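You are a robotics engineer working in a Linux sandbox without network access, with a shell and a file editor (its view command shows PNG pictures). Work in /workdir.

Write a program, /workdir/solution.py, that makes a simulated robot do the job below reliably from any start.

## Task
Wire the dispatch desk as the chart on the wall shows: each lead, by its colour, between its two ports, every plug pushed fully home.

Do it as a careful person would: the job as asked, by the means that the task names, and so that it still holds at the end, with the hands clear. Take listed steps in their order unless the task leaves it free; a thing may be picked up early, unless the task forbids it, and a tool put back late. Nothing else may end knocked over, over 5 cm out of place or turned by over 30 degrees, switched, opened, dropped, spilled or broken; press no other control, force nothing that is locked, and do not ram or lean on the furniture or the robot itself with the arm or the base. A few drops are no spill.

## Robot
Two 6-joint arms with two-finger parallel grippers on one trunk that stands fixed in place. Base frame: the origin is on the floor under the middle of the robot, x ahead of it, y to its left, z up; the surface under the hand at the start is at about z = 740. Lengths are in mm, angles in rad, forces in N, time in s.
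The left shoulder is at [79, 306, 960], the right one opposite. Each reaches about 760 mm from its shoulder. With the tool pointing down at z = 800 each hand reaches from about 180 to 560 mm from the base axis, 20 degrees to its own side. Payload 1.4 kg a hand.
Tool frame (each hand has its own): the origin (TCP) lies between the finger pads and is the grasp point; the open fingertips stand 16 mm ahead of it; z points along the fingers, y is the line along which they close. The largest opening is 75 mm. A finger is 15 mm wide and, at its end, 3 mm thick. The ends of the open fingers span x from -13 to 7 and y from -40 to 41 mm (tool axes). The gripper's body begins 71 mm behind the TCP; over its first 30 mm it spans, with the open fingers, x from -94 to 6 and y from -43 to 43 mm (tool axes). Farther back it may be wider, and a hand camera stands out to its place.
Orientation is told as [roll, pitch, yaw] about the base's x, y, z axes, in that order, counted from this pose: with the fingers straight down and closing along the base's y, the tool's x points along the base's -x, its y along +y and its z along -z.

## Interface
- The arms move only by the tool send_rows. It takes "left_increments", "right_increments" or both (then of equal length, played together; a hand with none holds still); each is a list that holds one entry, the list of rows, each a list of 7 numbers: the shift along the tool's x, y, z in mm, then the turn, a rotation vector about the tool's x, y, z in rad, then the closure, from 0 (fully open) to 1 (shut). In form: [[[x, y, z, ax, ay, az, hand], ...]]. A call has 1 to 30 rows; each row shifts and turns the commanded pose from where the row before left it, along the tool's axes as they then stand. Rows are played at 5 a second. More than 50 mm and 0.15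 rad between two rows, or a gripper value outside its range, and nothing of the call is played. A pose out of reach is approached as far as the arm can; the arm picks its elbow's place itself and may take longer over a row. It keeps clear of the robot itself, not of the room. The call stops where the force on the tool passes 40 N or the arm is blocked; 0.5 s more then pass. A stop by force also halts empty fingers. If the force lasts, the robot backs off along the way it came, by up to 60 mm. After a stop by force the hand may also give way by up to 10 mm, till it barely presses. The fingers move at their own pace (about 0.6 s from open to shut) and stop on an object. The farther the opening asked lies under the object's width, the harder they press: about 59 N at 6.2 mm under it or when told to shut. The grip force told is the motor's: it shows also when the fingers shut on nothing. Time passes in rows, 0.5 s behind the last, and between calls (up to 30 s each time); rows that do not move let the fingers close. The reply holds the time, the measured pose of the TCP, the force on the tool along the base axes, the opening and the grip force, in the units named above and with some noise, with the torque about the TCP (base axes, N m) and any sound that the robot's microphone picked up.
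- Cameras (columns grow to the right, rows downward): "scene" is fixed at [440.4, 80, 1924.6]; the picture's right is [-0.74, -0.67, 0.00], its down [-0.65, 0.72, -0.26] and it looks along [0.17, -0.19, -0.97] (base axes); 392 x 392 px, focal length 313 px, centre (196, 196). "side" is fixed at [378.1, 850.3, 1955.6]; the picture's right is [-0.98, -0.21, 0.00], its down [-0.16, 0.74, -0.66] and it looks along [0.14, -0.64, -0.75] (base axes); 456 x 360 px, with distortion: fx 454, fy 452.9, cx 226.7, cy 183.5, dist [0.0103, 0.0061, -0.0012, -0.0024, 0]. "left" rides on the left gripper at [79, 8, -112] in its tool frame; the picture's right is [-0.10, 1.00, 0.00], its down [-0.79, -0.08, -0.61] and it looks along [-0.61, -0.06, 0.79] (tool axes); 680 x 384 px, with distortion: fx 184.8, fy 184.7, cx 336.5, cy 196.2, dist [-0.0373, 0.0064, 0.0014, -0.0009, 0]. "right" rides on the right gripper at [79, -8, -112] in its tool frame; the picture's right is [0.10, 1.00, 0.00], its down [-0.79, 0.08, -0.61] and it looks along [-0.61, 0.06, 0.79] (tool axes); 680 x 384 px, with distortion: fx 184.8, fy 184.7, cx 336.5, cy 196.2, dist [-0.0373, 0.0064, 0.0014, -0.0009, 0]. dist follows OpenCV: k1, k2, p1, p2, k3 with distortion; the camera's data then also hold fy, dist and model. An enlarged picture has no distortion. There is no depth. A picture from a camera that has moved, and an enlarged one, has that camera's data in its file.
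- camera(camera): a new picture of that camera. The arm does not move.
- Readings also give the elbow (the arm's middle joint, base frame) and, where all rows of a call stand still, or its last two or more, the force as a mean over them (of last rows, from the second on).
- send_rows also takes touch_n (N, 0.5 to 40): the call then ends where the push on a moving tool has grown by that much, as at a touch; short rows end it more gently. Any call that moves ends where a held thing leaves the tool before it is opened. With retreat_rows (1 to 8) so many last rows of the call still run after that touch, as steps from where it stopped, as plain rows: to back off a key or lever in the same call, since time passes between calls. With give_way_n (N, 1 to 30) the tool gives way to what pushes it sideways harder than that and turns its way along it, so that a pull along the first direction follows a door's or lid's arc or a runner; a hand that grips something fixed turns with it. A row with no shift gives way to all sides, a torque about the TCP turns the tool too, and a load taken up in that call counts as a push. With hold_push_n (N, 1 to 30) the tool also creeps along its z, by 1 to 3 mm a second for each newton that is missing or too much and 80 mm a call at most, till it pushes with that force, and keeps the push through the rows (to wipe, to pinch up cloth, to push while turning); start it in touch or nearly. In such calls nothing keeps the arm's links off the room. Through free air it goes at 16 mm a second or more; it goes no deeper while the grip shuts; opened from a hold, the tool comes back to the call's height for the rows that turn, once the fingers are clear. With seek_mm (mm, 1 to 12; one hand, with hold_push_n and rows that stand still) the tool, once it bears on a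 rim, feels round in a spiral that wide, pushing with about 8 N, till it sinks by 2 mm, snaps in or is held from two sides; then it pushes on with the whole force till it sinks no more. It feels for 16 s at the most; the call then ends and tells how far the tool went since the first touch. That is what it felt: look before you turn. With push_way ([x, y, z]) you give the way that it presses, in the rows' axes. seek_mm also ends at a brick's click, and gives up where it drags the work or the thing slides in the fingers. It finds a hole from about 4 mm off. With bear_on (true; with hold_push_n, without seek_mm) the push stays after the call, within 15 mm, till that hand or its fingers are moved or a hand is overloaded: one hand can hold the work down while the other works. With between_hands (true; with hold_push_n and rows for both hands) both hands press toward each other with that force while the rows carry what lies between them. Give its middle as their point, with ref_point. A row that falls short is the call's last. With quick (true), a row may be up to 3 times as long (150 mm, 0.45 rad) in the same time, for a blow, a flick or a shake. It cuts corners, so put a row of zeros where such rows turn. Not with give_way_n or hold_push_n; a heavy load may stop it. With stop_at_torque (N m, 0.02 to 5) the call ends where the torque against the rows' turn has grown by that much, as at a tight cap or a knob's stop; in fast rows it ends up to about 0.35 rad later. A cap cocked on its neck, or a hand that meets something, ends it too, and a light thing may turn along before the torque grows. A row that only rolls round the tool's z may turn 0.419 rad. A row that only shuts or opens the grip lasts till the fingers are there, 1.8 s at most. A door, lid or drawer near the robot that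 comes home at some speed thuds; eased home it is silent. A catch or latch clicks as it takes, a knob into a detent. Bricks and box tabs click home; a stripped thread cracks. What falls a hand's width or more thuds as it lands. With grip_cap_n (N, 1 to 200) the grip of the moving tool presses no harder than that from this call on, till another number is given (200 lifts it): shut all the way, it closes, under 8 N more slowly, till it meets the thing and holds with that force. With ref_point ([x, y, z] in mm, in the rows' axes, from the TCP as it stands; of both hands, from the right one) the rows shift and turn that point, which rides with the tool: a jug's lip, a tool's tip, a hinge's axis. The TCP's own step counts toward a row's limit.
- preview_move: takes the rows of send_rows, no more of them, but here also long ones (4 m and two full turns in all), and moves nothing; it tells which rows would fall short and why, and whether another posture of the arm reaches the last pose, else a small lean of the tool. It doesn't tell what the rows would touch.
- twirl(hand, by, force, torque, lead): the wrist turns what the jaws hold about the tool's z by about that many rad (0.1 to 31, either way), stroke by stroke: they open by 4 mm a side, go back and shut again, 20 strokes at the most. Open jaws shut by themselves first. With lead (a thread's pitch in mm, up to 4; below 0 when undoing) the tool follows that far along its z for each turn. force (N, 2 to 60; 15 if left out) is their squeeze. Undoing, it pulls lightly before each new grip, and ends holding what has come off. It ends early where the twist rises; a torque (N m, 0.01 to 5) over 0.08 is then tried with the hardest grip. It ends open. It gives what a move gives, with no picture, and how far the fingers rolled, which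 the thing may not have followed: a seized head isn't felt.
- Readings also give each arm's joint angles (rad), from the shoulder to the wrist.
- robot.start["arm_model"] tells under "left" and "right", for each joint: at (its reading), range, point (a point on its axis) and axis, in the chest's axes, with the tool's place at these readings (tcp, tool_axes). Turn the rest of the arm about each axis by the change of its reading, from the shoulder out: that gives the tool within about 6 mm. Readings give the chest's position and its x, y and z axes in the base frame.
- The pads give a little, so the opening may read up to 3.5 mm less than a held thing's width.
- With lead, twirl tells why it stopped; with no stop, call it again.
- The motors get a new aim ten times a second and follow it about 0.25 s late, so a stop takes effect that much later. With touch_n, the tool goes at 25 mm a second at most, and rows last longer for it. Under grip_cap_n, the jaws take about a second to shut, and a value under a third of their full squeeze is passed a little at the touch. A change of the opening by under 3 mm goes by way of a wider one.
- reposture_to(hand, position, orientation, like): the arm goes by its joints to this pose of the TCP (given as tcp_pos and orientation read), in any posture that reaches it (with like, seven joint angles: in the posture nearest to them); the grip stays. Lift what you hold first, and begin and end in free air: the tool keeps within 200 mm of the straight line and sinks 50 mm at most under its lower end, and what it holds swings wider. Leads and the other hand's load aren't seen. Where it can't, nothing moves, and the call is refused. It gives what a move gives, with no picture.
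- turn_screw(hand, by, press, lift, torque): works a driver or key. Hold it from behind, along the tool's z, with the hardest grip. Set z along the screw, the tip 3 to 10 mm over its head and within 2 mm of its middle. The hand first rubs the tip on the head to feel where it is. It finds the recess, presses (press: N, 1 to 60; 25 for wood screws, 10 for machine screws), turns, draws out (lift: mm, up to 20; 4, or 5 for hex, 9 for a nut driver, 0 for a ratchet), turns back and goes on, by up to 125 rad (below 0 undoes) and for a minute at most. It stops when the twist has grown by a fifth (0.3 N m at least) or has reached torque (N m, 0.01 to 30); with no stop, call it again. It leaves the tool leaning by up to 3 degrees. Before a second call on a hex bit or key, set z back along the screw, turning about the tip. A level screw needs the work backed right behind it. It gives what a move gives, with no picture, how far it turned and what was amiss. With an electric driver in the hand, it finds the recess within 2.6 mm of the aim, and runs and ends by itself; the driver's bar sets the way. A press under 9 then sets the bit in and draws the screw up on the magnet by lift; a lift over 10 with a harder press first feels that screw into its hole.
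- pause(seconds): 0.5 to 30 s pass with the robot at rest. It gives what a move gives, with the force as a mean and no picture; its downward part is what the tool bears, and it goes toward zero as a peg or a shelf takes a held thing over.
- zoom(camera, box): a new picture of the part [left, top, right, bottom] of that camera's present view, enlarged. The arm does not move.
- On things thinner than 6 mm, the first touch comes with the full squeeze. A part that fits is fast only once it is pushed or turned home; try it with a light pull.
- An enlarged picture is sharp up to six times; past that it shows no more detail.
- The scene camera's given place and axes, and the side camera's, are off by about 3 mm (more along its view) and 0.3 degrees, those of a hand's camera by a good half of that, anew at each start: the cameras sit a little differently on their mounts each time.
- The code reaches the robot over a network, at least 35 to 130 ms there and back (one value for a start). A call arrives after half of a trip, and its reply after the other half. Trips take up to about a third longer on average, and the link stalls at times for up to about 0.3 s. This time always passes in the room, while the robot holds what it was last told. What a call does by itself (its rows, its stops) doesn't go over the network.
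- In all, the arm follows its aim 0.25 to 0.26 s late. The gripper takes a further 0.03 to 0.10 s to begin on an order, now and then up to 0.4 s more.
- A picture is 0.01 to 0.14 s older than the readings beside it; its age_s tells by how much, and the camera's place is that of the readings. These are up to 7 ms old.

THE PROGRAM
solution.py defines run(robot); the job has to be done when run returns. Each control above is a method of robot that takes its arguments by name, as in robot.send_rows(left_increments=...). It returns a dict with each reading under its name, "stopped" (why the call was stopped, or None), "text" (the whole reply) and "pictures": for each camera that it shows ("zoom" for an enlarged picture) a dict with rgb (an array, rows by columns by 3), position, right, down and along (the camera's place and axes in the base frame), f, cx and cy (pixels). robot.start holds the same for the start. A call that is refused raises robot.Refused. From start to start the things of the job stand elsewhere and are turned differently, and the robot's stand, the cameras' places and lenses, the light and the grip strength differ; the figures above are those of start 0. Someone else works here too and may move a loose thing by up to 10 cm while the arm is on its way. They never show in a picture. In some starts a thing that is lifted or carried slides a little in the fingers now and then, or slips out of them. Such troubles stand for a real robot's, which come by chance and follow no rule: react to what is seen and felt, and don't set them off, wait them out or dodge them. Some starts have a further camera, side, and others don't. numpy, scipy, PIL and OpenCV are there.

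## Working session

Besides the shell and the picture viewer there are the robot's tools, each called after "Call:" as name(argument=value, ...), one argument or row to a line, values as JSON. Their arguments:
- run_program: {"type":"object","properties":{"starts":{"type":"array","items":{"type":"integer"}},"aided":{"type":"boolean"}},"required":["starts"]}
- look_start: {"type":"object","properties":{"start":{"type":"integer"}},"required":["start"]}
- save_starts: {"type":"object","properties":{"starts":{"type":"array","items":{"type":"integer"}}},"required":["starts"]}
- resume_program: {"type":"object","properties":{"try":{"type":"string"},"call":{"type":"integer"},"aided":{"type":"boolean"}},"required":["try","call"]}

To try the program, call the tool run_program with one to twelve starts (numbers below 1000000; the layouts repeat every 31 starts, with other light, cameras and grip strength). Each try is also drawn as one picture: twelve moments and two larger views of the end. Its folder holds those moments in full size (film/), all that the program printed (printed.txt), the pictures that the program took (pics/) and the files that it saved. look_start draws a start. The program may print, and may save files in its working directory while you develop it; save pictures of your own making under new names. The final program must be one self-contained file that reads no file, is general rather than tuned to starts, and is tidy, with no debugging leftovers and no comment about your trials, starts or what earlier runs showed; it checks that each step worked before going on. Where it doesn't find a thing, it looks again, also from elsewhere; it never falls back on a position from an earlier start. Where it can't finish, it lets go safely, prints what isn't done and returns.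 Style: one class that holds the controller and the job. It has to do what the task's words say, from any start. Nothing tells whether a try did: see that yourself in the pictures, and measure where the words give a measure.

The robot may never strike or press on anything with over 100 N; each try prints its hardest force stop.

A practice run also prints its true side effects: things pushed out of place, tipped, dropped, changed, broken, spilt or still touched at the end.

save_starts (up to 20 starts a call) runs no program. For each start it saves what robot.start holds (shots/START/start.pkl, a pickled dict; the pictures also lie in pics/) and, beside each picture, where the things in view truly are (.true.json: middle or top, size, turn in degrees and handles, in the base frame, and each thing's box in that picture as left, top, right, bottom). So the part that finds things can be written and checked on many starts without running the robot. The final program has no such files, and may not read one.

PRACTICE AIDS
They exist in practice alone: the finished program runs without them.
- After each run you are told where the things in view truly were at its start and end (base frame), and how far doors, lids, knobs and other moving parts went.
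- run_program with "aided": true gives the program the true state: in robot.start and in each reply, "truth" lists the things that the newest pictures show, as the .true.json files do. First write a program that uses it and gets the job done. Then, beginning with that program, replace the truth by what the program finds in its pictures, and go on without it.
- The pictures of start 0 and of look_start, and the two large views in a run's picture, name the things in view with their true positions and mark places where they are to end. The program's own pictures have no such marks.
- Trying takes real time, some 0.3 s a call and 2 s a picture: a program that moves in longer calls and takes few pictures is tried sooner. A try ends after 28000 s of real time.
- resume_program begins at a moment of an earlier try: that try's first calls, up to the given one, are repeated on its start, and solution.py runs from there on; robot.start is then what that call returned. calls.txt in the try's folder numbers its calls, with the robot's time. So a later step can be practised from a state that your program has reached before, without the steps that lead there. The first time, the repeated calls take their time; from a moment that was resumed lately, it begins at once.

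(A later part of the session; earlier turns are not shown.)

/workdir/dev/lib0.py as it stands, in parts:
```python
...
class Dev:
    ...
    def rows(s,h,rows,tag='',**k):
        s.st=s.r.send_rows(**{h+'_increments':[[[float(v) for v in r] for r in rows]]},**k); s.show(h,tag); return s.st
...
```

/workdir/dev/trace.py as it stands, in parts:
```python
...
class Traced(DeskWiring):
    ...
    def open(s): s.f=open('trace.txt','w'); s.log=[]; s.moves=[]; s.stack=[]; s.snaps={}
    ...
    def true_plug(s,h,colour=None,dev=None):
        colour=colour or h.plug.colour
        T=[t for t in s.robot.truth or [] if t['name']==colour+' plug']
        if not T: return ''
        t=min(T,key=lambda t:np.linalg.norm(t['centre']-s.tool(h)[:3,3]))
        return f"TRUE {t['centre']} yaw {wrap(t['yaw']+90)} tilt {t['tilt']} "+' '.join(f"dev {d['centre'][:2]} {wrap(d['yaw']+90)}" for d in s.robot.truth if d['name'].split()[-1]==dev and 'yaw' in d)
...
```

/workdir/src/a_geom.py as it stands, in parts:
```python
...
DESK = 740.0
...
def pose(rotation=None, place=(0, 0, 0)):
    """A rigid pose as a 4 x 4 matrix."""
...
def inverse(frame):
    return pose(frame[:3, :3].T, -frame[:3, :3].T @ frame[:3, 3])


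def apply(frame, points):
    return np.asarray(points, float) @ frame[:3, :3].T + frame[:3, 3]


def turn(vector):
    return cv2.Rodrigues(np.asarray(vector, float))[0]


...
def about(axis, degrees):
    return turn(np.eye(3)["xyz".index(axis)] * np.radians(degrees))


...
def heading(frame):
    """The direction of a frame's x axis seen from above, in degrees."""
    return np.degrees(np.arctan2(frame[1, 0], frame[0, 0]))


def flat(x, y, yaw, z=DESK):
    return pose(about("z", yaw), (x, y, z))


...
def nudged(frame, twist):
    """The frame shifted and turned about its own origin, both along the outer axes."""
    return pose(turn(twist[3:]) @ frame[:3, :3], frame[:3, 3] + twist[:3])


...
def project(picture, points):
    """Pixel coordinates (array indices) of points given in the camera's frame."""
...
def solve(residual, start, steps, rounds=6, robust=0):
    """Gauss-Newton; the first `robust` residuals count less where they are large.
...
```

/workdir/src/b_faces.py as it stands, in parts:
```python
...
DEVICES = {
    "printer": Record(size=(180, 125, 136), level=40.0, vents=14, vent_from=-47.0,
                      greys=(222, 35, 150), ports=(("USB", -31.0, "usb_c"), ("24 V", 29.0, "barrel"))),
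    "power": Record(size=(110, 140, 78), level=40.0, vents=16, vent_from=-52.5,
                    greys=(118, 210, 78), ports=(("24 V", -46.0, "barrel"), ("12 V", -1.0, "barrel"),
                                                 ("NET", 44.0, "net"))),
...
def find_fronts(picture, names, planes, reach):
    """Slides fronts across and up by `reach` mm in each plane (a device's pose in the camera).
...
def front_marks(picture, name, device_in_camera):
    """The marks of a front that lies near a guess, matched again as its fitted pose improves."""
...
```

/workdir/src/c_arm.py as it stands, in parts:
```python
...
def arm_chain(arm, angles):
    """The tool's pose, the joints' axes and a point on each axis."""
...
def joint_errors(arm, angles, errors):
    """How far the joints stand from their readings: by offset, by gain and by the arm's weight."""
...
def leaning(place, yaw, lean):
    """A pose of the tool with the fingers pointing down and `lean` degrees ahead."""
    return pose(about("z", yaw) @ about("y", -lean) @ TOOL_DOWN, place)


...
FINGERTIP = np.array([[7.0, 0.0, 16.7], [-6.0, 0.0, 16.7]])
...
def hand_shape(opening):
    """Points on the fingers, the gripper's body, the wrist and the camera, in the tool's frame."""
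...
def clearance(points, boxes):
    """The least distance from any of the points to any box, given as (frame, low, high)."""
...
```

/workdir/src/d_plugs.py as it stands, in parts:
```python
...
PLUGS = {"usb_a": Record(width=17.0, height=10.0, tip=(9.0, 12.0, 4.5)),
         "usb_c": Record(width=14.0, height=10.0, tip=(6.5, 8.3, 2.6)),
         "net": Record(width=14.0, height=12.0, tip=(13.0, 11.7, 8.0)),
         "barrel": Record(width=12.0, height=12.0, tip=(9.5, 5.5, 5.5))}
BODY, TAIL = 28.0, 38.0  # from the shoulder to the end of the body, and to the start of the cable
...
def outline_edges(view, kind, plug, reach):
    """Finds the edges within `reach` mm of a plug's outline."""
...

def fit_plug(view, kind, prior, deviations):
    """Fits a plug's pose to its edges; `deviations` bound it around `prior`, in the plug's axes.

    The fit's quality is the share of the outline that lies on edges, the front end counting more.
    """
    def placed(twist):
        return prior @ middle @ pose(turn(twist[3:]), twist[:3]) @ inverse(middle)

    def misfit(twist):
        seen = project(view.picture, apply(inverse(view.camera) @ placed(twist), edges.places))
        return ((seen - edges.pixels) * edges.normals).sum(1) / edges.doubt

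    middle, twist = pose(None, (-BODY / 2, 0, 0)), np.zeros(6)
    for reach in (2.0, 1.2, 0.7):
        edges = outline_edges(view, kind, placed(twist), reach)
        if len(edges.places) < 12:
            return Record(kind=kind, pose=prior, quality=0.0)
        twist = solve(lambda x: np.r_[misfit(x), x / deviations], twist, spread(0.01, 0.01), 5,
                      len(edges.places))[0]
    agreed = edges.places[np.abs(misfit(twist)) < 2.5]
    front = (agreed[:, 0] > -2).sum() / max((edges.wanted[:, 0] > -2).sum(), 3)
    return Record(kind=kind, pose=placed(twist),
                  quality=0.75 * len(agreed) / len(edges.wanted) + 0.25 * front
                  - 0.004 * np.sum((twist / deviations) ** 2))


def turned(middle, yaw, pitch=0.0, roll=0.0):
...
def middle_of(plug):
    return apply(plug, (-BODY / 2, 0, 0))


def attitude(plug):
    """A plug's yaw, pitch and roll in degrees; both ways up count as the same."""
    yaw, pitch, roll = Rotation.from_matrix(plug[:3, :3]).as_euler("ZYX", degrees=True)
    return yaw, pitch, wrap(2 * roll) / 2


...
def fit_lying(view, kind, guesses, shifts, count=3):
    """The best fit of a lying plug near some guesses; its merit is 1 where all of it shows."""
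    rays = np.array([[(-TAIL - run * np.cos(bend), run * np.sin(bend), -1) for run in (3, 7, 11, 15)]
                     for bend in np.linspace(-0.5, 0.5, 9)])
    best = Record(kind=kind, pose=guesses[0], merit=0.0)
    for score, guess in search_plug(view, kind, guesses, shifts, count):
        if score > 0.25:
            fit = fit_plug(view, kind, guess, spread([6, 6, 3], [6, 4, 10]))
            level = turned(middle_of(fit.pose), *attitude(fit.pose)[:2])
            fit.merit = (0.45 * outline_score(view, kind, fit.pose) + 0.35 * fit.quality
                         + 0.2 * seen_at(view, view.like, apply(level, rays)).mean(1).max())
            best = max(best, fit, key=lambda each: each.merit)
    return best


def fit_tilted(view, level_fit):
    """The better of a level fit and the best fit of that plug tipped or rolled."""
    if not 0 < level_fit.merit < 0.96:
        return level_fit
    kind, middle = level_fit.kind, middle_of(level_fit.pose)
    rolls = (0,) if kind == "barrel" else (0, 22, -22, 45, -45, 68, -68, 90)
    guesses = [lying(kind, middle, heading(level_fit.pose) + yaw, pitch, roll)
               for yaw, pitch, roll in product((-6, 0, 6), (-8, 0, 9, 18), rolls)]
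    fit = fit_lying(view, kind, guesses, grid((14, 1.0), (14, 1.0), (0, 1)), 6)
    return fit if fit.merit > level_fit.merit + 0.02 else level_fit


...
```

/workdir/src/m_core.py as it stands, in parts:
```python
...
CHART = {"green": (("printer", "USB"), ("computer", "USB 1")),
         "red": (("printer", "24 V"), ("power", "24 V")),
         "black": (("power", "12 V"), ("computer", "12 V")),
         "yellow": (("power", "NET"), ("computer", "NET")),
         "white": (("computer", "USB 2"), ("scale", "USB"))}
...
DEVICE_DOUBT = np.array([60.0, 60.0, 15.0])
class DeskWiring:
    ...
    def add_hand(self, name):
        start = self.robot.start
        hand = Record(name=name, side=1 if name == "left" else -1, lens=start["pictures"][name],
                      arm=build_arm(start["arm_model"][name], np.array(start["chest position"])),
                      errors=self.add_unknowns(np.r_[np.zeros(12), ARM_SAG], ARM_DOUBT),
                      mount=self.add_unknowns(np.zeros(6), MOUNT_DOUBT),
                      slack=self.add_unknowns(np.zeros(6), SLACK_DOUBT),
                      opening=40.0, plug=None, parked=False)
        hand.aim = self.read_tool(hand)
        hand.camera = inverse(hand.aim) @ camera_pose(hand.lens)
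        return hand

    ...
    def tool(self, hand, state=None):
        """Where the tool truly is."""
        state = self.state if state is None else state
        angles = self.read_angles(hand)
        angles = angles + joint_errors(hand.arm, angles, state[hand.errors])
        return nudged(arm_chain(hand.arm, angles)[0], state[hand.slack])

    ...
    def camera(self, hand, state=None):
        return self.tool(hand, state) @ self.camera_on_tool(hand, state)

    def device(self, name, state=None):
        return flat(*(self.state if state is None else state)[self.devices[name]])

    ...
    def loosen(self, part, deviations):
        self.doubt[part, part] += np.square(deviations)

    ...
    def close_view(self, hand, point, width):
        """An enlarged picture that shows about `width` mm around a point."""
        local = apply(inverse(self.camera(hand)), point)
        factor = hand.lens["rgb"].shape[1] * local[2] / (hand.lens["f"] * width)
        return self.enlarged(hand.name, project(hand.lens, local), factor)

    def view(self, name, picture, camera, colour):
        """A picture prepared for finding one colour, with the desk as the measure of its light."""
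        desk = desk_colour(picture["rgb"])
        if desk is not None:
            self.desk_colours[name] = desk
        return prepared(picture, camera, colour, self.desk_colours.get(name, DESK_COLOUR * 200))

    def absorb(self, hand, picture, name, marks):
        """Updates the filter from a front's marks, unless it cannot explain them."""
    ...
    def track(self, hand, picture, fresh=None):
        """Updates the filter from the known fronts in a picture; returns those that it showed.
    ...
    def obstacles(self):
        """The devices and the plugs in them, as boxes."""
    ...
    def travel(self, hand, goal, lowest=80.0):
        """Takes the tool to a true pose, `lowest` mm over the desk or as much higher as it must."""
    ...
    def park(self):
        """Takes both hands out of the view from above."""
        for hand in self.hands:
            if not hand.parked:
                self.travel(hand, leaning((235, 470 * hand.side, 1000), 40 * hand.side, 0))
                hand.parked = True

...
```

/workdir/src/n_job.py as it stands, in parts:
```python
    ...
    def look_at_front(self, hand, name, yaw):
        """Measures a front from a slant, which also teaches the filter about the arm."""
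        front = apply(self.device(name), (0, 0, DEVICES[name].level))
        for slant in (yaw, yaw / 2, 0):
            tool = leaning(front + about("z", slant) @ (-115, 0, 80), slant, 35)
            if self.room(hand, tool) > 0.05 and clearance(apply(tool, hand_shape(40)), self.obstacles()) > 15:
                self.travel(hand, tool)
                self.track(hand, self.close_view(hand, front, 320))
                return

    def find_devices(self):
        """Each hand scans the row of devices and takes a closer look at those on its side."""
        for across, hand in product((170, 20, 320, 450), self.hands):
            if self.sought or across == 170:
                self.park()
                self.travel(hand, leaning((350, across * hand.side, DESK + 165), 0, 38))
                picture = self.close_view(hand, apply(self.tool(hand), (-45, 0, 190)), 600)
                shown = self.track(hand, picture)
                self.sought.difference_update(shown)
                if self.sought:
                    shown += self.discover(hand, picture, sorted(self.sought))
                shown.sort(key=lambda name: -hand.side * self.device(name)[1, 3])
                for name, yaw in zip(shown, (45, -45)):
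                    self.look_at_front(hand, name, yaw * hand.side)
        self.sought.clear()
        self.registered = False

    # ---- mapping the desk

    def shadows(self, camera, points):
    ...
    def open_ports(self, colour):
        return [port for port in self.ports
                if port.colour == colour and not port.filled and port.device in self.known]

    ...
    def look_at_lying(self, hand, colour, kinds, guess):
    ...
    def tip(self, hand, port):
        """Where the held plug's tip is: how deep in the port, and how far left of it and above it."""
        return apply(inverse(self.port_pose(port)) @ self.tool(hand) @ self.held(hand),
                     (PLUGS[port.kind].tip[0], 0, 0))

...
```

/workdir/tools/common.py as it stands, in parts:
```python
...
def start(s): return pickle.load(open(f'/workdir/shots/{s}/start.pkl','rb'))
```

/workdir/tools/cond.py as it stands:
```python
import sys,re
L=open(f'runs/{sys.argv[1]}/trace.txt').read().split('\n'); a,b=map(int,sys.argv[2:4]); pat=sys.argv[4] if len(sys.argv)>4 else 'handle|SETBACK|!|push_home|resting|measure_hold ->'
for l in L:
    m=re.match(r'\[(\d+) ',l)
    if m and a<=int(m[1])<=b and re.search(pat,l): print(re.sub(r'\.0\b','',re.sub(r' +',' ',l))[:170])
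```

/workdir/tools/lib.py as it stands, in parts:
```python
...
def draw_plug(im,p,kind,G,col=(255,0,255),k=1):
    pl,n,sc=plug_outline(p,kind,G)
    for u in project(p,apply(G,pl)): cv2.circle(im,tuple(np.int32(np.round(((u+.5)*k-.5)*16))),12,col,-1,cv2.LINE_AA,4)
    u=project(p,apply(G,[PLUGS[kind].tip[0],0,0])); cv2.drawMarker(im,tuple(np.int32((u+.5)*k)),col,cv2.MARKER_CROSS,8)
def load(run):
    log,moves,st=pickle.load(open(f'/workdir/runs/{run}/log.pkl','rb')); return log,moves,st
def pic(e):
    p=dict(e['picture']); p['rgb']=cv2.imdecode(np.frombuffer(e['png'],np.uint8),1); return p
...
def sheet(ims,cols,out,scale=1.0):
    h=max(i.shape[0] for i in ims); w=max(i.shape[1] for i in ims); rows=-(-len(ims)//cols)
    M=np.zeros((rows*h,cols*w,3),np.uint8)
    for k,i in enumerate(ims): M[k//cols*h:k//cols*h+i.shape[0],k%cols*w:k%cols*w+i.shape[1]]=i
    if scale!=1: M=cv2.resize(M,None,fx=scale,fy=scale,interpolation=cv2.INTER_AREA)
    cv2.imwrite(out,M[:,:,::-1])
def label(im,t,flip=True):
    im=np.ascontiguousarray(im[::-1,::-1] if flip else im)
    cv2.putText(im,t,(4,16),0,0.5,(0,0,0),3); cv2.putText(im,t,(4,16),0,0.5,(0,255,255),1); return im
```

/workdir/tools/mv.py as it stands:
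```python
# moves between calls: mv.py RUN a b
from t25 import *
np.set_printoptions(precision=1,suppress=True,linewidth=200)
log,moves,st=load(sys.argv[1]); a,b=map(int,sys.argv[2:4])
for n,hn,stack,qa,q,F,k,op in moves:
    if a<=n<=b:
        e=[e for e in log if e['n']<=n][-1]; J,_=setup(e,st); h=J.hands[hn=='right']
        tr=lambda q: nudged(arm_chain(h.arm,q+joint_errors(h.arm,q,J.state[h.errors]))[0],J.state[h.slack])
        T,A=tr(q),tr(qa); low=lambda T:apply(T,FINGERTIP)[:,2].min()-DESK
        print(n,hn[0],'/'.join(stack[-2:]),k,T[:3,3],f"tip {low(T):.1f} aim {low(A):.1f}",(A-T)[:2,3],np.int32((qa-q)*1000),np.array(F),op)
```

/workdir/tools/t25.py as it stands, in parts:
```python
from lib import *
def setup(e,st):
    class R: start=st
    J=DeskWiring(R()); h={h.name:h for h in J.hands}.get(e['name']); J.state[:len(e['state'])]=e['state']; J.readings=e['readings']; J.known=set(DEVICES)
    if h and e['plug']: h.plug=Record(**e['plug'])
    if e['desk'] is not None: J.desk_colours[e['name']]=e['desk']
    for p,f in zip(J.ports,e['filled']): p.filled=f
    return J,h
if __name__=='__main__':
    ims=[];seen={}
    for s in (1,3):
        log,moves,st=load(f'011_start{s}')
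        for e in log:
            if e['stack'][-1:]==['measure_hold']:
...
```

View /workdir/view/a.png

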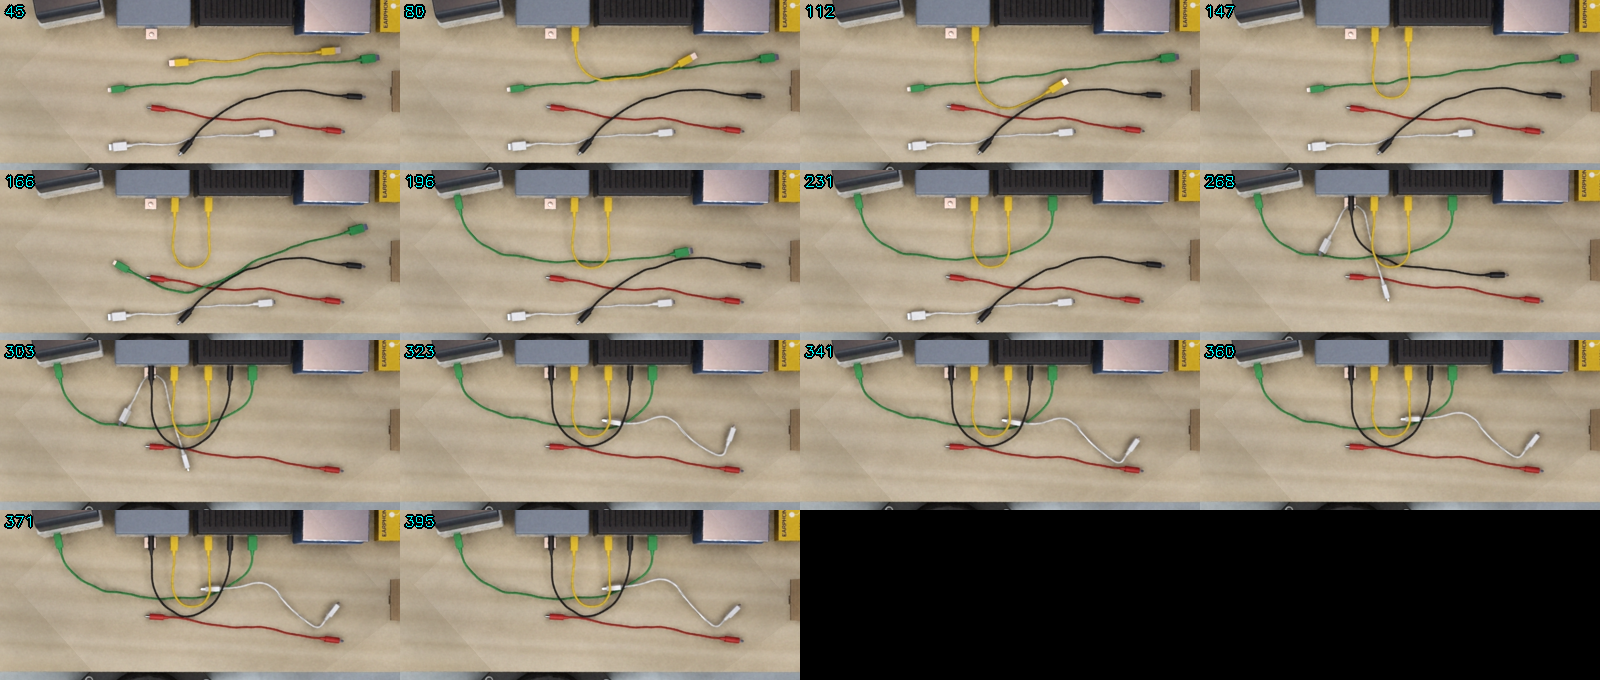

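```bash
cd /workdir && python tools/mv.py 013_start2 54 66; for s in 0 1 2 3; do python tools/cond.py 013_start$s 0 9999 'aim ->|feed ->' | sed 's/TRUE.*//' | sed -E 's/\[[-0-9., ]*,[-0-9., ]*\]//' | paste - - | cut -c1-130; done
```

```text
55 l aim/steer 2 [383.9 240.4 794.4] tip 37.2 aim 37.1 [-0.9  1. ] [ 4 -3  3  0  6  5] [-1.2 -0.2 -0.5] 12.8
56 l aim/steer 2 [383.4 241.6 792. ] tip 34.7 aim 35.8 [0.5 0.1] [ 2 -4  1 -1  3  0] [-0.7  0.   0.7] 12.8
57 l aim/steer 2 [386.2 240.9 793.4] tip 36.2 aim 36.7 [0.1 0.1] [ 0 -1 -2  6  0 -1] [-1.   0.5 -0.2] 12.8
58 l aim/steer 2 [385.2 240.5 791.6] tip 34.4 aim 35.8 [1.1 0.7] [ 1 -3 -2  2 -3 -2] [-1.6 -0.1  0.4] 12.8
59 l aim/steer 2 [386.4 240.8 792.4] tip 35.2 aim 36.7 [1.2 1. ] [ 3 -4  0 -1 -1  0] [ 0.4 -0.5  0.3] 12.8
60 l handle/feed 3 [390.  243.9 791.4] tip 34.2 aim 35.4 [ 2.9 -0.4] [ 3  1 -5 -3  4  2] [-0.3  0.3  0.8] 12.8
61 l handle/feed 3 [391.2 244.4 788.7] tip 31.5 aim 35.1 [ 4.5 -0. ] [ 4 -4 -8  0  2  3] [-0.6  0.8  0.7] 12.8
62 l push_home/press 1 [392.6 245.  788. ] tip 30.8 aim 53.0 [28.   1.1] [ 11 -16 -17 -89 -30   3] [-5.3 -1.1 -0.3] 12.8
63 l push_home/press 1 [392.9 245.7 786.3] tip 29.1 aim 52.3 [31.6  4. ] [ 15  -9 -25 -95 -44   0] [-6.6 -2.6  0.4] 12.8
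64 l push_home/press 1 [393.1 246.1 785.4] tip 28.2 aim 50.3 [34.2  6.9] [  20    2  -27 -112  -53    1] [-10.3  -2.4   6.1] 12.8
65 l push_home/press 1 [393.3 246.4 785. ] tip 27.8 aim 49.3 [35.8  8.9] [  26    9  -30 -119  -55    2] [-12.4  -3.6   9.7] 12.8
66 l push_home/press 2 [391.2 245.  784.6] tip 27.4 aim 27.9 [2.1 1.5] [ 5  3 -9  7 -1  2] [ 0.1 -0.4  2. ] 12.8
[67 171] aim -> [0. 0. 0.] [-2. 0.1 1. ]  	[69 173] feed -> [ 0.2 -0.2 0.7]  
[100 215] aim -> [0. 0. 0.] [-3.4 -0.1 0.7]  	[135 269] aim -> [0. 0. 0.] [-2.8 0.6 -0.3]  
[136 270] feed -> [-1.5 0.3 1.1]  	[183 350] aim -> [0. 0. 0.] [-5.3 0.1 1. ]  
[185 352] feed -> [ 0.7 -0.1 -0.5]  	[218 396] aim -> [0. 0. 0.] [-4.1 0.3 -0.3]  
[220 398] feed -> [1.4 0.2 0.2]  	[255 451] aim -> [0. 0. 0.] [-2.2 -0.9 0.3]  
[257 454] feed -> [ 2.3 0.1 -0.7]  	[287 497] aim -> [0. 0. 0.] [-2.3 0.2 0.9]  
[290 501] feed -> [ 4.5 0.8 -2.2]  	
[54 112] aim -> [0. 0. 0.] [-5.7 -0.1 1.6]  	[56 115] feed -> [ 0.1 0.1 -0.3]  
[91 163] aim -> [0. 0. 0.] [-2.9 0.1 1.6]  	[93 165] feed -> [ 1.2 -0.2 0.3]  
[111 185] aim -> [0. 0. 0.7] [-4.6 -0. 1.4]  	[113 188] feed -> [1.7 0.5 0.5]  
[131 208] aim -> [ 0. 0. -1.5] [-6. 0.2 -0. ]  	[133 211] feed -> [ 1.1 0.5 -2. ]  
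[175 282] aim -> [0. 0. 0.] [-2.9 0.2 0.2]  	[179 286] feed -> [ 6.7 0.7 -0.7]  
[276 440] aim -> [0. 0. 0.] [-4.2 0.1 1.1]  	[277 442] feed -> [-0.7 0.4 -2.6]  
[311 491] aim -> [0. 0. 0.] [-2.2 -0.3 0.4]  	[314 494] feed -> [ 4. -0. 0.7]  
[337 520] aim -> [0. 0. 0.7] [-3.8 1.2 -0.1]  	[341 525] feed -> [8.3 0.8 2.4]  
[360 546] aim -> [ 0. 0. -1.5] [-3.7 -0.1 -1.4]  	[364 550] feed -> [ 7.9 0.6 -1.3]  
[387 575] aim -> [0. 1.3 1. ] [-2.7 1.7 1.3]  	[391 580] feed -> [ 7.8 3.1 -0. ]  
[413 605] aim -> [ 0. -1.3 1. ] [-2.3 -1.5 0.7]  	[417 609] feed -> [ 7.6 -1.6 2.1]  
[466 685] aim -> [0. 0. 0.] [-1.9 -0.3 0.9]  	[469 688] feed -> [ 4.8 -0.1 -0.1]  
[59 121] aim -> [0. 0. 0.] [-3.4 0.1 0.7]  	[61 124] feed -> [ 2.2 2.1 -3. ]  
[78 143] aim -> [0. 0. 0.7] [-4.7 0.7 2.4]  	[80 146] feed -> [ 2.1 -0.4 -0.6]  
[115 193] aim -> [0. 0. 0.] [-3.6 0.7 -1.3]  	[117 195] feed -> [ 1.2 1.3 -0.2]  
[167 273] aim -> [0. 0. 0.] [-3.1 0.1 1. ]  	[169 276] feed -> [ 0.9 -0.1 0.7]  
[203 325] aim -> [0. 0. 0.] [-2.9 -0.6 1.4]  	[206 329] feed -> [ 3.9 -0.4 0.1]  
[262 414] aim -> [0. 0. 0.] [-2.5 1.4 3.1]  	[267 420] feed -> [ 8.6 0. -3.9]  
[294 448] aim -> [0. 0. 0.7] [-3.5 -0.5 3. ]  	[324 497] aim -> [0. 0. 0.] [-5.7 0.6 2. ]  
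[328 502] feed -> [ 7.3 -0.2 -1.3]  	[358 546] aim -> [0. 0. 0.] [-4.5 0.4 1.1]  
[362 551] feed -> [ 6.9 -0.8 -1.8]  	[404 618] aim -> [0. 0. 0.] [-3.7 0.3 0.8]  
[406 620] feed -> [ 1.4 -0.7 -1.8]  	
[55 116] aim -> [0. 0. 0.] [-3.8 0.1 1.4]  	[57 119] feed -> [ 0.7 0.6 -1.7]  
[87 158] aim -> [0. 0. 0.] [-2.9 -0.1 1.3]  	[89 160] feed -> [ 0.9 -0.5 -2. ]  
[119 199] aim -> [0. 0. 0.] [-3.6 -0.3 1.4]  	[120 200] feed -> [-0.6 -0.6 -1.5]  
[149 240] aim -> [0. 0. 0.] [-3.9 -0.3 1.2]  	[150 241] feed -> [-0.9 -0.3 -1.3]  
[181 285] aim -> [0. 0. 0.] [-2.7 0.2 1.1]  	[184 288] feed -> [ 4.1 -0.2 -0.1]  
[214 328] aim -> [0. 0. 0.] [-3.2 -0.4 1.2]  	[217 332] feed -> [ 5. 0.1 -0. ]  
[247 375] aim -> [0. 0. 0.] [-5.4 -0.2 1.4]  	[249 378] feed -> [2.2 0.3 0.6]  
[278 421] aim -> [0. 0. 0.] [-5.7 0.2 1.3]  	[281 425] feed -> [3.4 0.1 0.1]  
[310 468] aim -> [0. 0. 0.] [-4.5 0.2 1.6]  	[312 471] feed -> [ 1.1 0.4 -1.1]  
[348 523] aim -> [0. 0. 0.] [-2.9 -0.3 0.8]  	[351 526] feed -> [ 5.1 -0.5 -3. ]  
[369 545] aim -> [0. 0. 0.7] [-5.2 -0.1 2.4]  	[372 548] feed -> [ 3.1 0.9 -0.8]  
```

```bash
cd /workdir && cat > tools/t31.py <<'E'
# discover scores on logged scans
from t25 import *
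np.set_printoptions(precision=1,suppress=True,linewidth=200)
for run in sys.argv[1:]:
    log,moves,st=load(run)
    for e in log:
        if e['stack'][-1]!='find_devices': continue
        J,h=setup(e,st); p=pic(e); camera=J.camera(h)
        planes = [inverse(camera) @ flat(camera[0, 3] + distance, camera[1, 3], yaw) for distance in np.geomspace(150, 440, 21) for yaw in range(-25, 26, 5)]
        out=[]
        for name,(score,guess) in find_fronts(p,list(DEVICES),planes,(260,50)).items():
            m=front_marks(p,name,guess); G=camera@guess
            out.append(f"{name[:4]} {score:.2f} d{m.distinct}/{len(m.places)} {G[0,3]:.0f},{G[1,3]:.0f},{G[2,3]-DESK:.0f},{heading(G):.0f}")
        print(run[9:],e['n'],h.name[0],' | '.join(out))
E
python tools/t31.py 013_start0 013_start1 013_start2 013_start3
```

```text
0 4 l prin 0.67 d8/17 521,189,-35,5 | powe 0.72 d12/16 509,32,-45,-5 | comp 0.33 d0/0 553,56,37,-10 | scal 0.30 d0/0 667,255,-7,-5
0 6 l prin 0.73 d7/21 539,177,-9,10 | powe 0.50 d5/6 528,23,-9,0 | comp 0.30 d0/0 613,259,46,15 | scal 0.35 d0/0 657,225,39,20
0 8 l prin 0.51 d4/6 546,174,-5,5 | powe 0.86 d12/23 525,24,0,-0 | comp 0.34 d3/3 525,3,0,-0 | scal 0.38 d0/0 544,130,-47,15
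0 11 r prin 0.31 d1/1 440,74,-4,-10 | powe 0.37 d12/24 506,7,-50,10 | comp 0.69 d18/18 505,-171,-29,10 | scal 0.58 d3/6 490,-333,-9,5
0 13 r prin 0.24 d0/0 501,-87,-29,0 | powe 0.45 d3/4 527,29,-6,5 | comp 0.62 d13/13 528,-145,-1,0 | scal 0.47 d3/3 559,-192,-20,0
0 16 l prin 0.78 d8/9 544,189,-2,10 | powe 0.78 d12/12 536,35,-1,-0 | comp 0.79 d18/18 536,-142,1,-0 | scal 0.43 d3/3 557,-217,-9,5
0 18 l prin 0.65 d6/20 536,187,0,10 | powe 0.49 d5/9 525,34,2,0 | comp 0.28 d0/0 616,268,-12,10 | scal 0.28 d0/0 711,269,37,5
0 20 l prin 0.48 d4/5 542,183,-3,10 | powe 0.86 d12/22 528,33,0,-0 | comp 0.33 d3/3 528,12,0,-0 | scal 0.33 d0/0 547,138,-49,15
0 23 r prin 0.91 d8/22 535,184,3,10 | powe 0.74 d12/22 520,30,6,0 | comp 0.80 d18/18 537,-145,-2,0 | scal 0.52 d3/3 484,-280,18,5
0 25 r prin 0.24 d0/0 521,-169,-41,-0 | powe 0.47 d3/5 530,29,-2,5 | comp 0.76 d15/15 530,-143,1,-0 | scal 0.47 d3/3 548,-177,-10,5
0 27 r prin 0.25 d0/0 718,-3,25,0 | powe 0.68 d12/26 521,26,3,0 | comp 0.42 d4/4 530,-142,-2,0 | scal 0.37 d0/0 521,-82,4,0
0 30 l prin 0.80 d8/8 546,179,-7,10 | powe 0.37 d2/2 536,69,-7,0 | comp 0.28 d0/0 670,127,-27,10 | scal 0.30 d0/0 385,124,-32,0
0 32 l prin 0.71 d7/21 536,184,1,10 | powe 0.45 d4/8 534,34,-4,-0 | comp 0.27 d0/0 616,267,-11,10 | scal 0.28 d0/0 526,207,-43,15
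0 34 l prin 0.51 d4/5 542,185,-3,10 | powe 0.81 d12/24 528,35,1,-0 | comp 0.30 d3/3 528,14,1,-0 | scal 0.34 d0/0 547,139,-48,15
0 37 r prin 0.29 d0/0 438,-273,-32,-10 | powe 0.41 d3/3 523,-124,-2,0 | comp 0.73 d18/18 523,-145,-1,0 | scal 0.63 d4/11 522,-310,-5,5
0 39 r prin 0.24 d0/0 518,-314,32,-0 | powe 0.28 d0/0 484,-226,26,-5 | comp 0.41 d6/6 538,-143,-3,-0 | scal 0.62 d4/16 533,-323,-8,-5
0 41 r prin 0.28 d0/0 840,-121,40,-10 | powe 0.40 d3/3 532,-121,-1,0 | comp 0.82 d17/17 532,-142,-1,0 | scal 0.41 d3/3 551,-189,-13,0
1 4 l prin 0.83 d8/21 517,329,-2,-5 | powe 0.76 d12/19 504,177,-7,-0 | comp 0.71 d18/18 504,3,-11,-0 | scal 0.39 d3/3 510,-61,-16,5
1 6 l prin 0.72 d8/22 534,336,-9,0 | powe 0.48 d4/4 506,172,-3,0 | comp 0.28 d0/0 591,415,-9,0 | scal 0.30 d0/0 743,262,-24,0
1 8 l prin 0.50 d2/4 536,323,-1,-0 | powe 0.77 d11/24 507,172,5,-0 | comp 0.30 d3/3 507,151,5,-0 | scal 0.35 d0/0 536,275,-49,-0
1 11 r prin 0.28 d0/0 378,-60,1,0 | powe 0.33 d3/3 506,-5,-39,0 | comp 0.57 d18/18 522,-17,-49,0 | scal 0.59 d4/5 506,-196,-38,0
1 13 r prin 0.26 d0/0 409,-195,17,-25 | powe 0.24 d0/0 527,-136,-43,-5 | comp 0.38 d5/5 537,-10,-2,-0 | scal 0.62 d4/15 530,-186,-1,-10
2 4 l prin 0.71 d8/22 427,208,-12,20 | powe 0.64 d12/17 447,69,2,5 | comp 0.35 d6/6 427,-77,22,5 | scal 0.37 d0/0 428,-59,20,10
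2 6 l prin 0.64 d7/21 435,222,-8,20 | powe 0.47 d4/11 460,74,-3,-0 | comp 0.30 d0/0 491,292,-9,15 | scal 0.29 d0/0 693,145,37,-0
2 8 l prin 0.39 d4/4 448,216,-15,10 | powe 0.89 d12/23 458,80,1,-0 | comp 0.31 d3/3 458,58,1,-0 | scal 0.30 d0/3 466,72,-4,5
2 11 r prin 0.25 d0/0 507,-166,36,-0 | powe 0.60 d8/19 452,70,-25,-0 | comp 0.75 d18/18 452,-106,-23,-0 | scal 0.67 d4/18 440,-274,-20,-0
2 13 r prin 0.24 d0/0 451,-266,36,0 | powe 0.25 d1/1 502,-248,-17,0 | comp 0.40 d6/6 480,-105,-4,0 | scal 0.70 d4/18 470,-280,-5,0
2 15 r prin 0.25 d0/0 782,-98,43,-10 | powe 0.41 d3/3 477,-82,-0,0 | comp 0.83 d17/17 477,-103,-0,0 | scal 0.44 d3/3 488,-156,-7,-5
3 4 l prin 0.77 d8/22 509,125,5,5 | powe 0.83 d12/17 521,-28,3,-0 | comp 0.35 d3/3 490,-29,18,-0 | scal 0.30 d0/0 664,110,42,5
3 6 l prin 0.81 d8/22 496,116,-6,5 | powe 0.46 d4/7 509,-29,-13,-0 | comp 0.31 d0/0 566,204,47,10 | scal 0.35 d0/0 634,189,32,20
3 8 l prin 0.53 d4/5 497,124,2,5 | powe 0.79 d11/25 495,-22,5,0 | comp 0.31 d3/3 495,-43,5,0 | scal 0.29 d0/11 512,-39,-5,5
3 11 r prin 0.39 d4/4 478,82,-14,0 | powe 0.76 d12/19 527,-31,-30,5 | comp 0.80 d18/18 510,-212,-11,5 | scal 0.57 d4/4 523,-384,-8,0
3 13 r prin 0.26 d0/0 508,-353,36,0 | powe 0.25 d0/0 518,-357,-46,0 | comp 0.44 d6/6 509,-190,-2,5 | scal 0.63 d4/18 522,-364,-3,-5
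3 15 r prin 0.24 d0/0 422,-154,21,25 | powe 0.40 d3/3 502,-177,7,-0 | comp 0.66 d15/15 511,-189,2,-0 | scal 0.46 d3/3 530,-235,-9,-0
```

```bash
cd /workdir && cat > tools/t32.py <<'E'
from t25 import *
ims=[]
for run,n in (('013_start0',11),('013_start1',11),('013_start3',11)):
    log,moves,st=load(run); e=[e for e in log if e['n']==n][0]
    J,h=setup(e,st); p=pic(e); camera=J.camera(h)
    planes = [inverse(camera) @ flat(camera[0, 3] + distance, camera[1, 3], yaw) for distance in np.geomspace(150, 440, 21) for yaw in range(-25, 26, 5)]
    score,guess=find_fronts(p,['scale'],planes,(260,50))['scale']; m=front_marks(p,'scale',guess); im=p['rgb'].copy()
    for u in m.pixels: cv2.circle(im,tuple(np.int32(u)),2,(255,0,255),-1)
    print(m.places[:,1:].round(0).tolist()); ims.append(label(im,f'{run} {n}'))
sheet(ims,2,'view/a.png')
E
python tools/t32.py
```

```text
[[11.0, 58.0], [1.0, 58.0], [-9.0, 58.0], [17.0, 13.0], [3.0, 13.0], [-4.0, 13.0]]
[[11.0, 58.0], [1.0, 58.0], [-9.0, 58.0], [1.0, 40.0], [-4.0, 13.0]]
[[11.0, 58.0], [1.0, 58.0], [-9.0, 58.0], [1.0, 40.0]]
```

View /workdir/view/a.png

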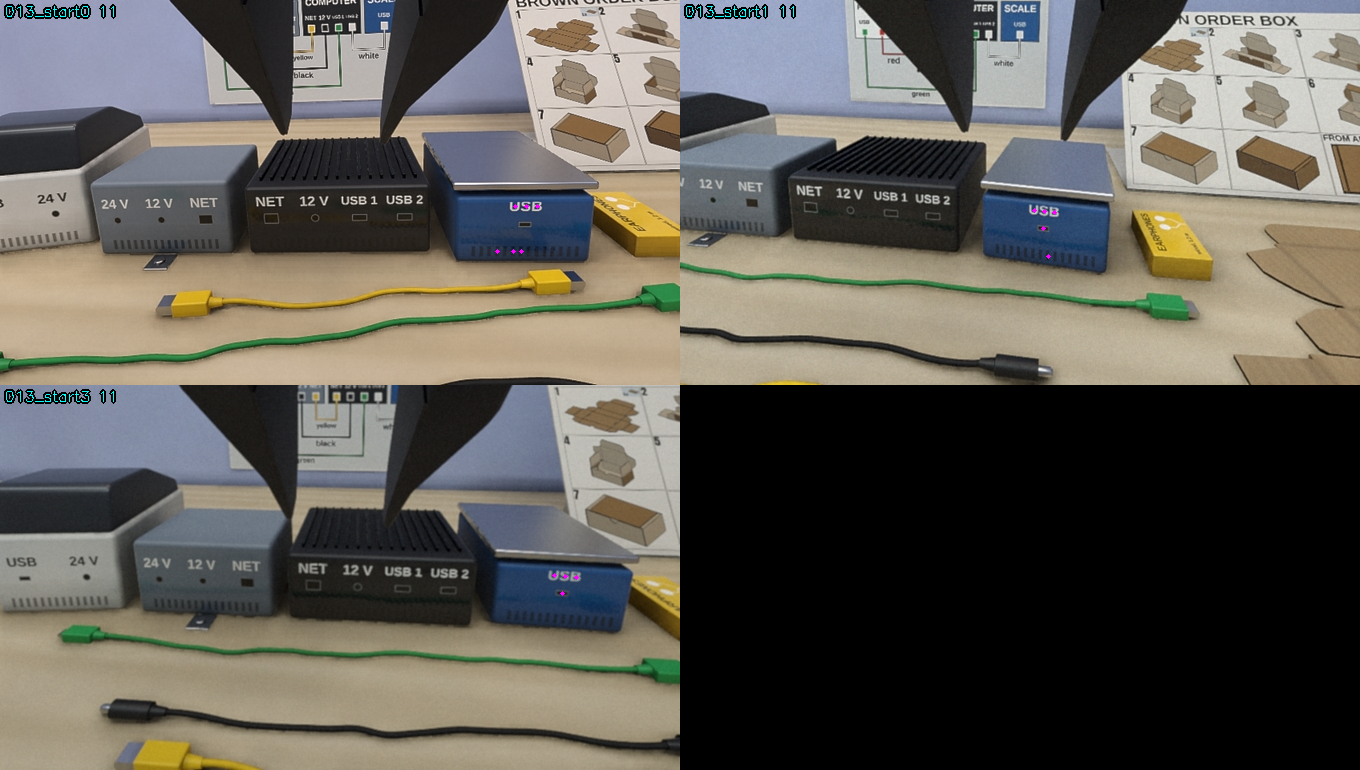

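```bash
cd /workdir && cat > tools/desc.py <<'E'
# per descent: tip height / lag / Fz of each step, then grip
from t25 import *
for run in sys.argv[1:]:
    log,moves,st=load(run); line=''
    for n,hn,stack,qa,q,F,k,op in moves:
        if 'descend' in stack or (line and stack[-1]=='grip'):
            if not line: e=[e for e in log if e['n']<=n][-1]; J,_=setup(e,st); h=J.hands[hn=='right']; line=f'{run[9:]} {n} {hn[0]} '
            tr=lambda q: nudged(arm_chain(h.arm,q+joint_errors(h.arm,q,J.state[h.errors]))[0],J.state[h.slack])
            low=lambda q:apply(tr(q),FINGERTIP)[:,2].min()-DESK
            if low(q)<18: line+=f"{'G' if stack[-1]=='grip' else ''}{low(q):.0f}/{low(q)-low(qa):.0f}/{F[2]:.0f} "+(f'w{op}' if stack[-1]=='grip' else '')
            if stack[-1]=='grip': print(line); line=''
E
python tools/desc.py 013_start0 013_start1 013_start2 013_start3
```

```text
0 48 r 15/1/-0 7/3/1 -0/3/1 -0/4/1 G-0/4/2 w13.2
0 83 r 16/1/1 5/1/-0 3/3/2 G3/3/1 w13.2
0 116 l 3/5/3 3/8/2 G3/9/1 w13.2
0 150 r 18/1/-0 14/3/1 1/2/-1 1/6/1 G1/6/2 w13.0
0 169 l 14/2/0 4/4/-0 1/7/2 G1/7/3 w13.0
0 199 r 14/1/0 4/2/2 4/7/3 G4/6/4 w15.9
0 235 r 17/1/1 5/1/1 2/2/1 G2/3/1 w10.5
0 271 r 14/1/1 4/2/0 1/4/3 G1/4/2 w10.5
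0 307 l 13/2/0 2/4/3 2/11/5 G2/11/1 w8.6
0 326 r 11/-1/-0 2/1/1 -0/5/5 G-0/5/7 w8.6
0 344 r 12/1/-0 1/1/1 0/5/10 G0/5/6 w8.6
0 363 r 10/1/0 0/0/-1 G1/0/5 w33.5
0 374 r 10/2/1 0/3/5 0/8/16 G0/0/-0 w13.8
1 20 l 18/2/-1 10/2/2 -2/2/1 -3/5/2 G-3/5/3 w13.0
1 39 l 15/2/-0 5/3/-0 -1/3/2 -1/5/4 G-1/5/3 w12.8
1 71 l 4/2/1 0/2/3 2/6/1 G2/6/1 w15.8
1 156 l 15/5/1 4/4/1 2/6/2 G2/6/1 w10.5
1 193 l 17/-0/1 14/1/-0 3/3/2 -0/5/3 G-0/5/3 w10.5
1 210 l 14/2/-1 10/3/1 6/1/1 5/0/0 G5/0/1 w4.6
1 225 l 14/2/-0 8/2/0 7/1/0 6/2/0 G9/6/1 w0.0
1 240 l 14/0/0 4/1/-0 -0/2/1 -0/5/5 G-0/5/2 w10.5
1 260 l 15/-0/-1 6/1/0 0/0/1 -0/2/1 -1/4/3 G-0/5/1 w10.3
1 293 l 11/5/1 4/4/-0 4/5/1 2/7/0 G2/7/0 w13.2
1 445 l 8/2/1 4/2/2 2/2/2 2/5/3 G2/5/0 w13.2
2 22 r 12/4/2 -1/3/0 -3/5/2 G-3/5/1 w12.8
2 42 l 11/-1/-0 3/1/-0 -2/3/4 G-2/3/2 w12.8
2 95 l 15/3/-0 3/3/1 -2/4/2 -2/7/2 G-2/7/1 w15.7
2 131 r 18/1/1 8/1/1 5/3/3 G5/3/1 w13.3
2 149 r 7/1/1 2/-0/1 2/0/1 2/3/2 G2/3/0 w13.3
2 184 l 10/0/0 6/3/1 1/4/2 G4/7/2 w13.3
2 220 r 16/-1/-0 8/2/1 1/2/1 -1/3/2 -1/6/3 G-0/6/3 w10.4
2 241 r 11/2/-0 3/1/1 2/0/0 0/-0/0 G0/-0/0 w10.7
2 309 l 15/2/0 5/3/0 -1/4/1 -1/6/2 G-1/5/3 w10.7
2 343 l 15/4/1 2/3/1 1/5/2 G1/5/1 w10.4
2 376 r 17/1/1 11/6/5 G13/9/3 w0.0
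2 388 r 16/1/0 5/1/1 1/3/3 1/5/4 G1/5/7 w10.7
2 420 r 9/2/0 2/2/0 2/4/3 G2/4/2 w10.4
2 439 r 17/2/0 4/1/1 2/2/2 1/5/5 G4/8/2 w10.4
3 22 r 11/3/1 4/6/3 G5/7/2 w13.3
3 39 l 16/2/0 4/2/0 0/3/3 0/6/2 G0/6/3 w12.9
3 71 r 15/2/0 4/2/0 1/4/3 G1/4/1 w15.6
3 103 r 7/3/1 3/3/1 3/5/2 G3/5/3 w12.9
3 134 r 8/3/-0 5/6/4 G5/6/4 w12.9
3 164 r 15/4/0 5/6/3 5/13/9 G4/13/7 w10.6
3 198 r 14/1/1 4/2/1 2/5/4 G2/5/4 w10.6
3 233 r 14/1/-0 3/2/2 2/5/5 G3/6/1 w10.3
3 264 l 13/3/1 3/3/0 0/5/1 G0/5/1 w10.6
3 295 r 15/1/0 3/0/1 2/4/6 G2/4/4 w12.5
3 327 r 16/-0/0 7/2/2 7/8/6 G6/7/5 w16.7
```

```bash
cd /workdir && cat > /tmp/p1.py <<'E'
import re
def sub(path,old,new):
    s=open(path).read(); assert s.count(old)==1,(path,old[:60],s.count(old)); open(path,'w').write(s.replace(old,new))
def method(path,name,new,indent='    '):
    s=open(path).read(); m=re.search(rf'^{indent}def {name}\(.*?(?=^{indent}(def |# ----|@)|\Z)',s,re.S|re.M); assert m,name
    tail=re.search(r'\n*\Z',m.group(0)).group(0)
    open(path,'w').write(s[:m.start()]+(new.strip('\n')+tail if new else '')+s[m.end():])
M,N,D='src/m_core.py','src/n_job.py','src/d_plugs.py'
E
cp /tmp/p1.py tools/ed.py; cat > /tmp/e.py <<'E'
exec(open('tools/ed.py').read())
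method(M,'discover','''
    def discover(self, hand, picture):
        """Looks for the fronts that are sought anywhere in a picture, and measures each in a closer one."""
        camera = self.camera(hand)
        planes = [inverse(camera) @ flat(camera[0, 3] + distance, camera[1, 3], yaw)
                  for distance in np.geomspace(150, 440, 21) for yaw in range(-25, 26, 5)]
        guesses = find_fronts(picture, sorted(self.sought), planes, (260, 60))
        for name in sorted(guesses, key=lambda name: -len(DEVICES[name].ports)):
            score, guess = guesses[name]
            if score < 0.42:
                continue
            closer = self.close_view(hand, apply(self.camera(hand) @ guess, (0, 0, DEVICES[name].level)), 230)
            marks = front_marks(closer, name, front_marks(picture, name, guess).pose)
            if marks.distinct >= 2 + 2 * len(DEVICES[name].ports):
                seen, part = self.camera(hand) @ marks.pose, self.devices[name]
                before = self.state.copy(), self.doubt.copy()
                self.state[part] = *seen[:2, 3], heading(seen)
                self.doubt[part] = self.doubt[:, part] = 0
                self.loosen(part, DEVICE_DOUBT)
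                if self.absorb(hand, closer, name, marks):
                    self.known.add(name)
                    self.sought.discard(name)
                else:
                    self.state, self.doubt = before
''')
sub(M,'opening=40.0, plug=None, parked=False)','opening=75.0, plug=None, parked=False, taught=False)')
sub(N,'clearance(apply(tool, hand_shape(40)), self.obstacles()) > 15','clearance(apply(tool, hand_shape(75)), self.obstacles()) > 15')
method(N,'find_devices','''
    def find_devices(self):
        """Each hand scans the row of devices, and once takes a closer look at those on its side."""
        for across, hand in product((170, 300, 20, 430), self.hands):
            if self.sought or not hand.taught:
                self.park()
                hand.opening = 75.0
                self.travel(hand, leaning((350, across * hand.side, DESK + 165), 0, 38))
                picture = self.close_view(hand, apply(self.tool(hand), (-45, 0, 190)), 600)
                if self.sought:
                    self.discover(hand, picture)
                shown = sorted(self.track(hand, picture), key=lambda name: -hand.side * self.device(name)[1, 3])
                if not hand.taught:
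                    hand.taught = bool(shown)
                    for name, yaw in zip(shown + shown, (45, -45)):
                        self.look_at_front(hand, name, yaw * hand.side)
        self.sought.clear()
        self.registered = False
''')
# swell in the lying fit
method(D,'fit_plug','''
def fit_plug(view, kind, prior, deviations):
    """Fits a plug's pose to its edges; `deviations` bound it around `prior`, in the plug's axes.

    A colour may seem to swell or shrink the plug a little. The fit's quality is the share of
    the outline that lies on edges, the front end counting more.
    """
    def placed(x):
        return prior @ middle @ pose(turn(x[3:6]), x[:3]) @ inverse(middle)

    def misfit(x):
        seen = project(view.picture, apply(inverse(view.camera) @ placed(x), edges.places))
        return (((seen - edges.pixels) * edges.normals).sum(1) + x[6]) / edges.doubt

    middle, twist, deviations = pose(None, (-BODY / 2, 0, 0)), np.zeros(7), np.r_[deviations, 0.6]
    for reach in (2.0, 1.2, 0.7):
        edges = outline_edges(view, kind, placed(twist), reach)
        if len(edges.places) < 12:
            return Record(kind=kind, pose=prior, quality=0.0)
        twist = solve(lambda x: np.r_[misfit(x), x / deviations], twist, deviations / 500, 5, len(edges.places))[0]
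    agreed = edges.places[np.abs(misfit(twist)) < 2.5]
    front = (agreed[:, 0] > -2).sum() / max((edges.wanted[:, 0] > -2).sum(), 3)
    return Record(kind=kind, pose=placed(twist),
                  quality=0.75 * len(agreed) / len(edges.wanted) + 0.25 * front
                  - 0.004 * np.sum((twist / deviations) ** 2))
''','')
E
python /tmp/e.py; cat > tools/hover.py <<'E'
# hover fits vs truth
from t25 import *
exec(os.environ.get('X',''))
ims=[]; rows=[]
for run in sys.argv[1:]:
    log,moves,st=load(run)
    for e in log:
        if e['stack'][-1]!='look_at_lying' or not e['truth']: continue
        J,h=setup(e,st); p=pic(e); J.close_view=lambda *a:p; col=e['port']['colour']
        f=J.look_at_lying(h,col,{q.kind for q in J.open_ports(col)},e['guess']); tp=true_plug(e,col,middle_of(f.pose)); y,pi,ro=attitude(f.pose)
        if not tp: continue
        d=about('z',-y)@(apply(f.pose,((PLUGS[f.kind].tip[0]-38)/2,0,0))-tp['centre'])
        err=pi-(90-tp['tilt']); rows.append((col,f.merit,err,*d))
        if abs(err)>float(os.environ.get('P',6)) or f.merit<float(os.environ.get('Q',0.8)) or (abs(ro)>10 and f.kind!='barrel' and os.environ.get('ROLL')):
            G=inverse(J.camera(h))@f.pose; u=np.int32(project(p,middle_of(G))); im=np.uint8(255*(p['rgb']/255)**0.75); draw_plug(im,p,f.kind,G)
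            im=np.pad(im,((110,110),(110,110),(0,0)))[u[1]:u[1]+220,u[0]:u[0]+220]
            ims.append(label(im,f"{run[9:]} {e['n']} m{f.merit:.2f} p{pi:.0f}/{90-tp['tilt']} r{ro:.0f}"))
np.set_printoptions(suppress=True)
for col in CHART:
    R=np.array([r[1:] for r in rows if r[0]==col])
    if len(R): print(col,len(R),'median',np.median(R,0).round(2),'sd',R.std(0).round(2))
if ims: sheet(ims,7,'view/a.png')
E
(python tools/hover.py 013_start{0,1,2,3} > /tmp/h1 &
sleep 3; sed -i 's/spread(\[6, 6, 3\], \[6, 4, 10\])/spread([6, 6, 1.5], [6, 3, 10])/' src/d_plugs.py; sed -i 's/level_fit.merit + 0.02/level_fit.merit + 0.04/' src/d_plugs.py; ROLL=1 python tools/hover.py 013_start{0,1,2,3} > /tmp/h2; wait); cat /tmp/h1 /tmp/h2
```

```text
green 12 median [ 0.99 -0.45  3.11  4.18 -2.42] sd [0.02 0.9  5.95 6.93 2.22]
red 6 median [ 0.98 -2.84  0.72  7.34  3.05] sd [0.04 0.87 4.48 5.92 1.18]
black 14 median [ 0.88 -2.02 -1.75  6.42  2.71] sd [0.04 3.65 5.4  6.85 1.72]
yellow 11 median [ 0.98  0.59 -1.83  7.62  2.86] sd [0.02 0.79 8.12 9.47 1.76]
white 8 median [ 0.95 -2.63 12.   10.77 -3.06] sd [0.05 2.26 7.49 5.81 1.07]
green 12 median [ 0.98 -0.28  2.23  4.24 -1.89] sd [0.02 1.02 5.64 6.95 1.63]
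red 6 median [ 0.98 -3.07  1.82  7.4   2.05] sd [0.04 0.72 4.03 5.93 0.95]
black 14 median [ 0.87 -2.49 -0.04  6.26  1.79] sd [0.04 4.27 4.51 6.81 1.17]
yellow 11 median [ 0.98  0.32 -0.76  7.66  1.95] sd [0.02 0.76 7.49 9.43 1.22]
white 8 median [ 0.96 -2.16 11.38 10.78 -2.44] sd [0.05 2.67 7.54 5.83 1.17]
```

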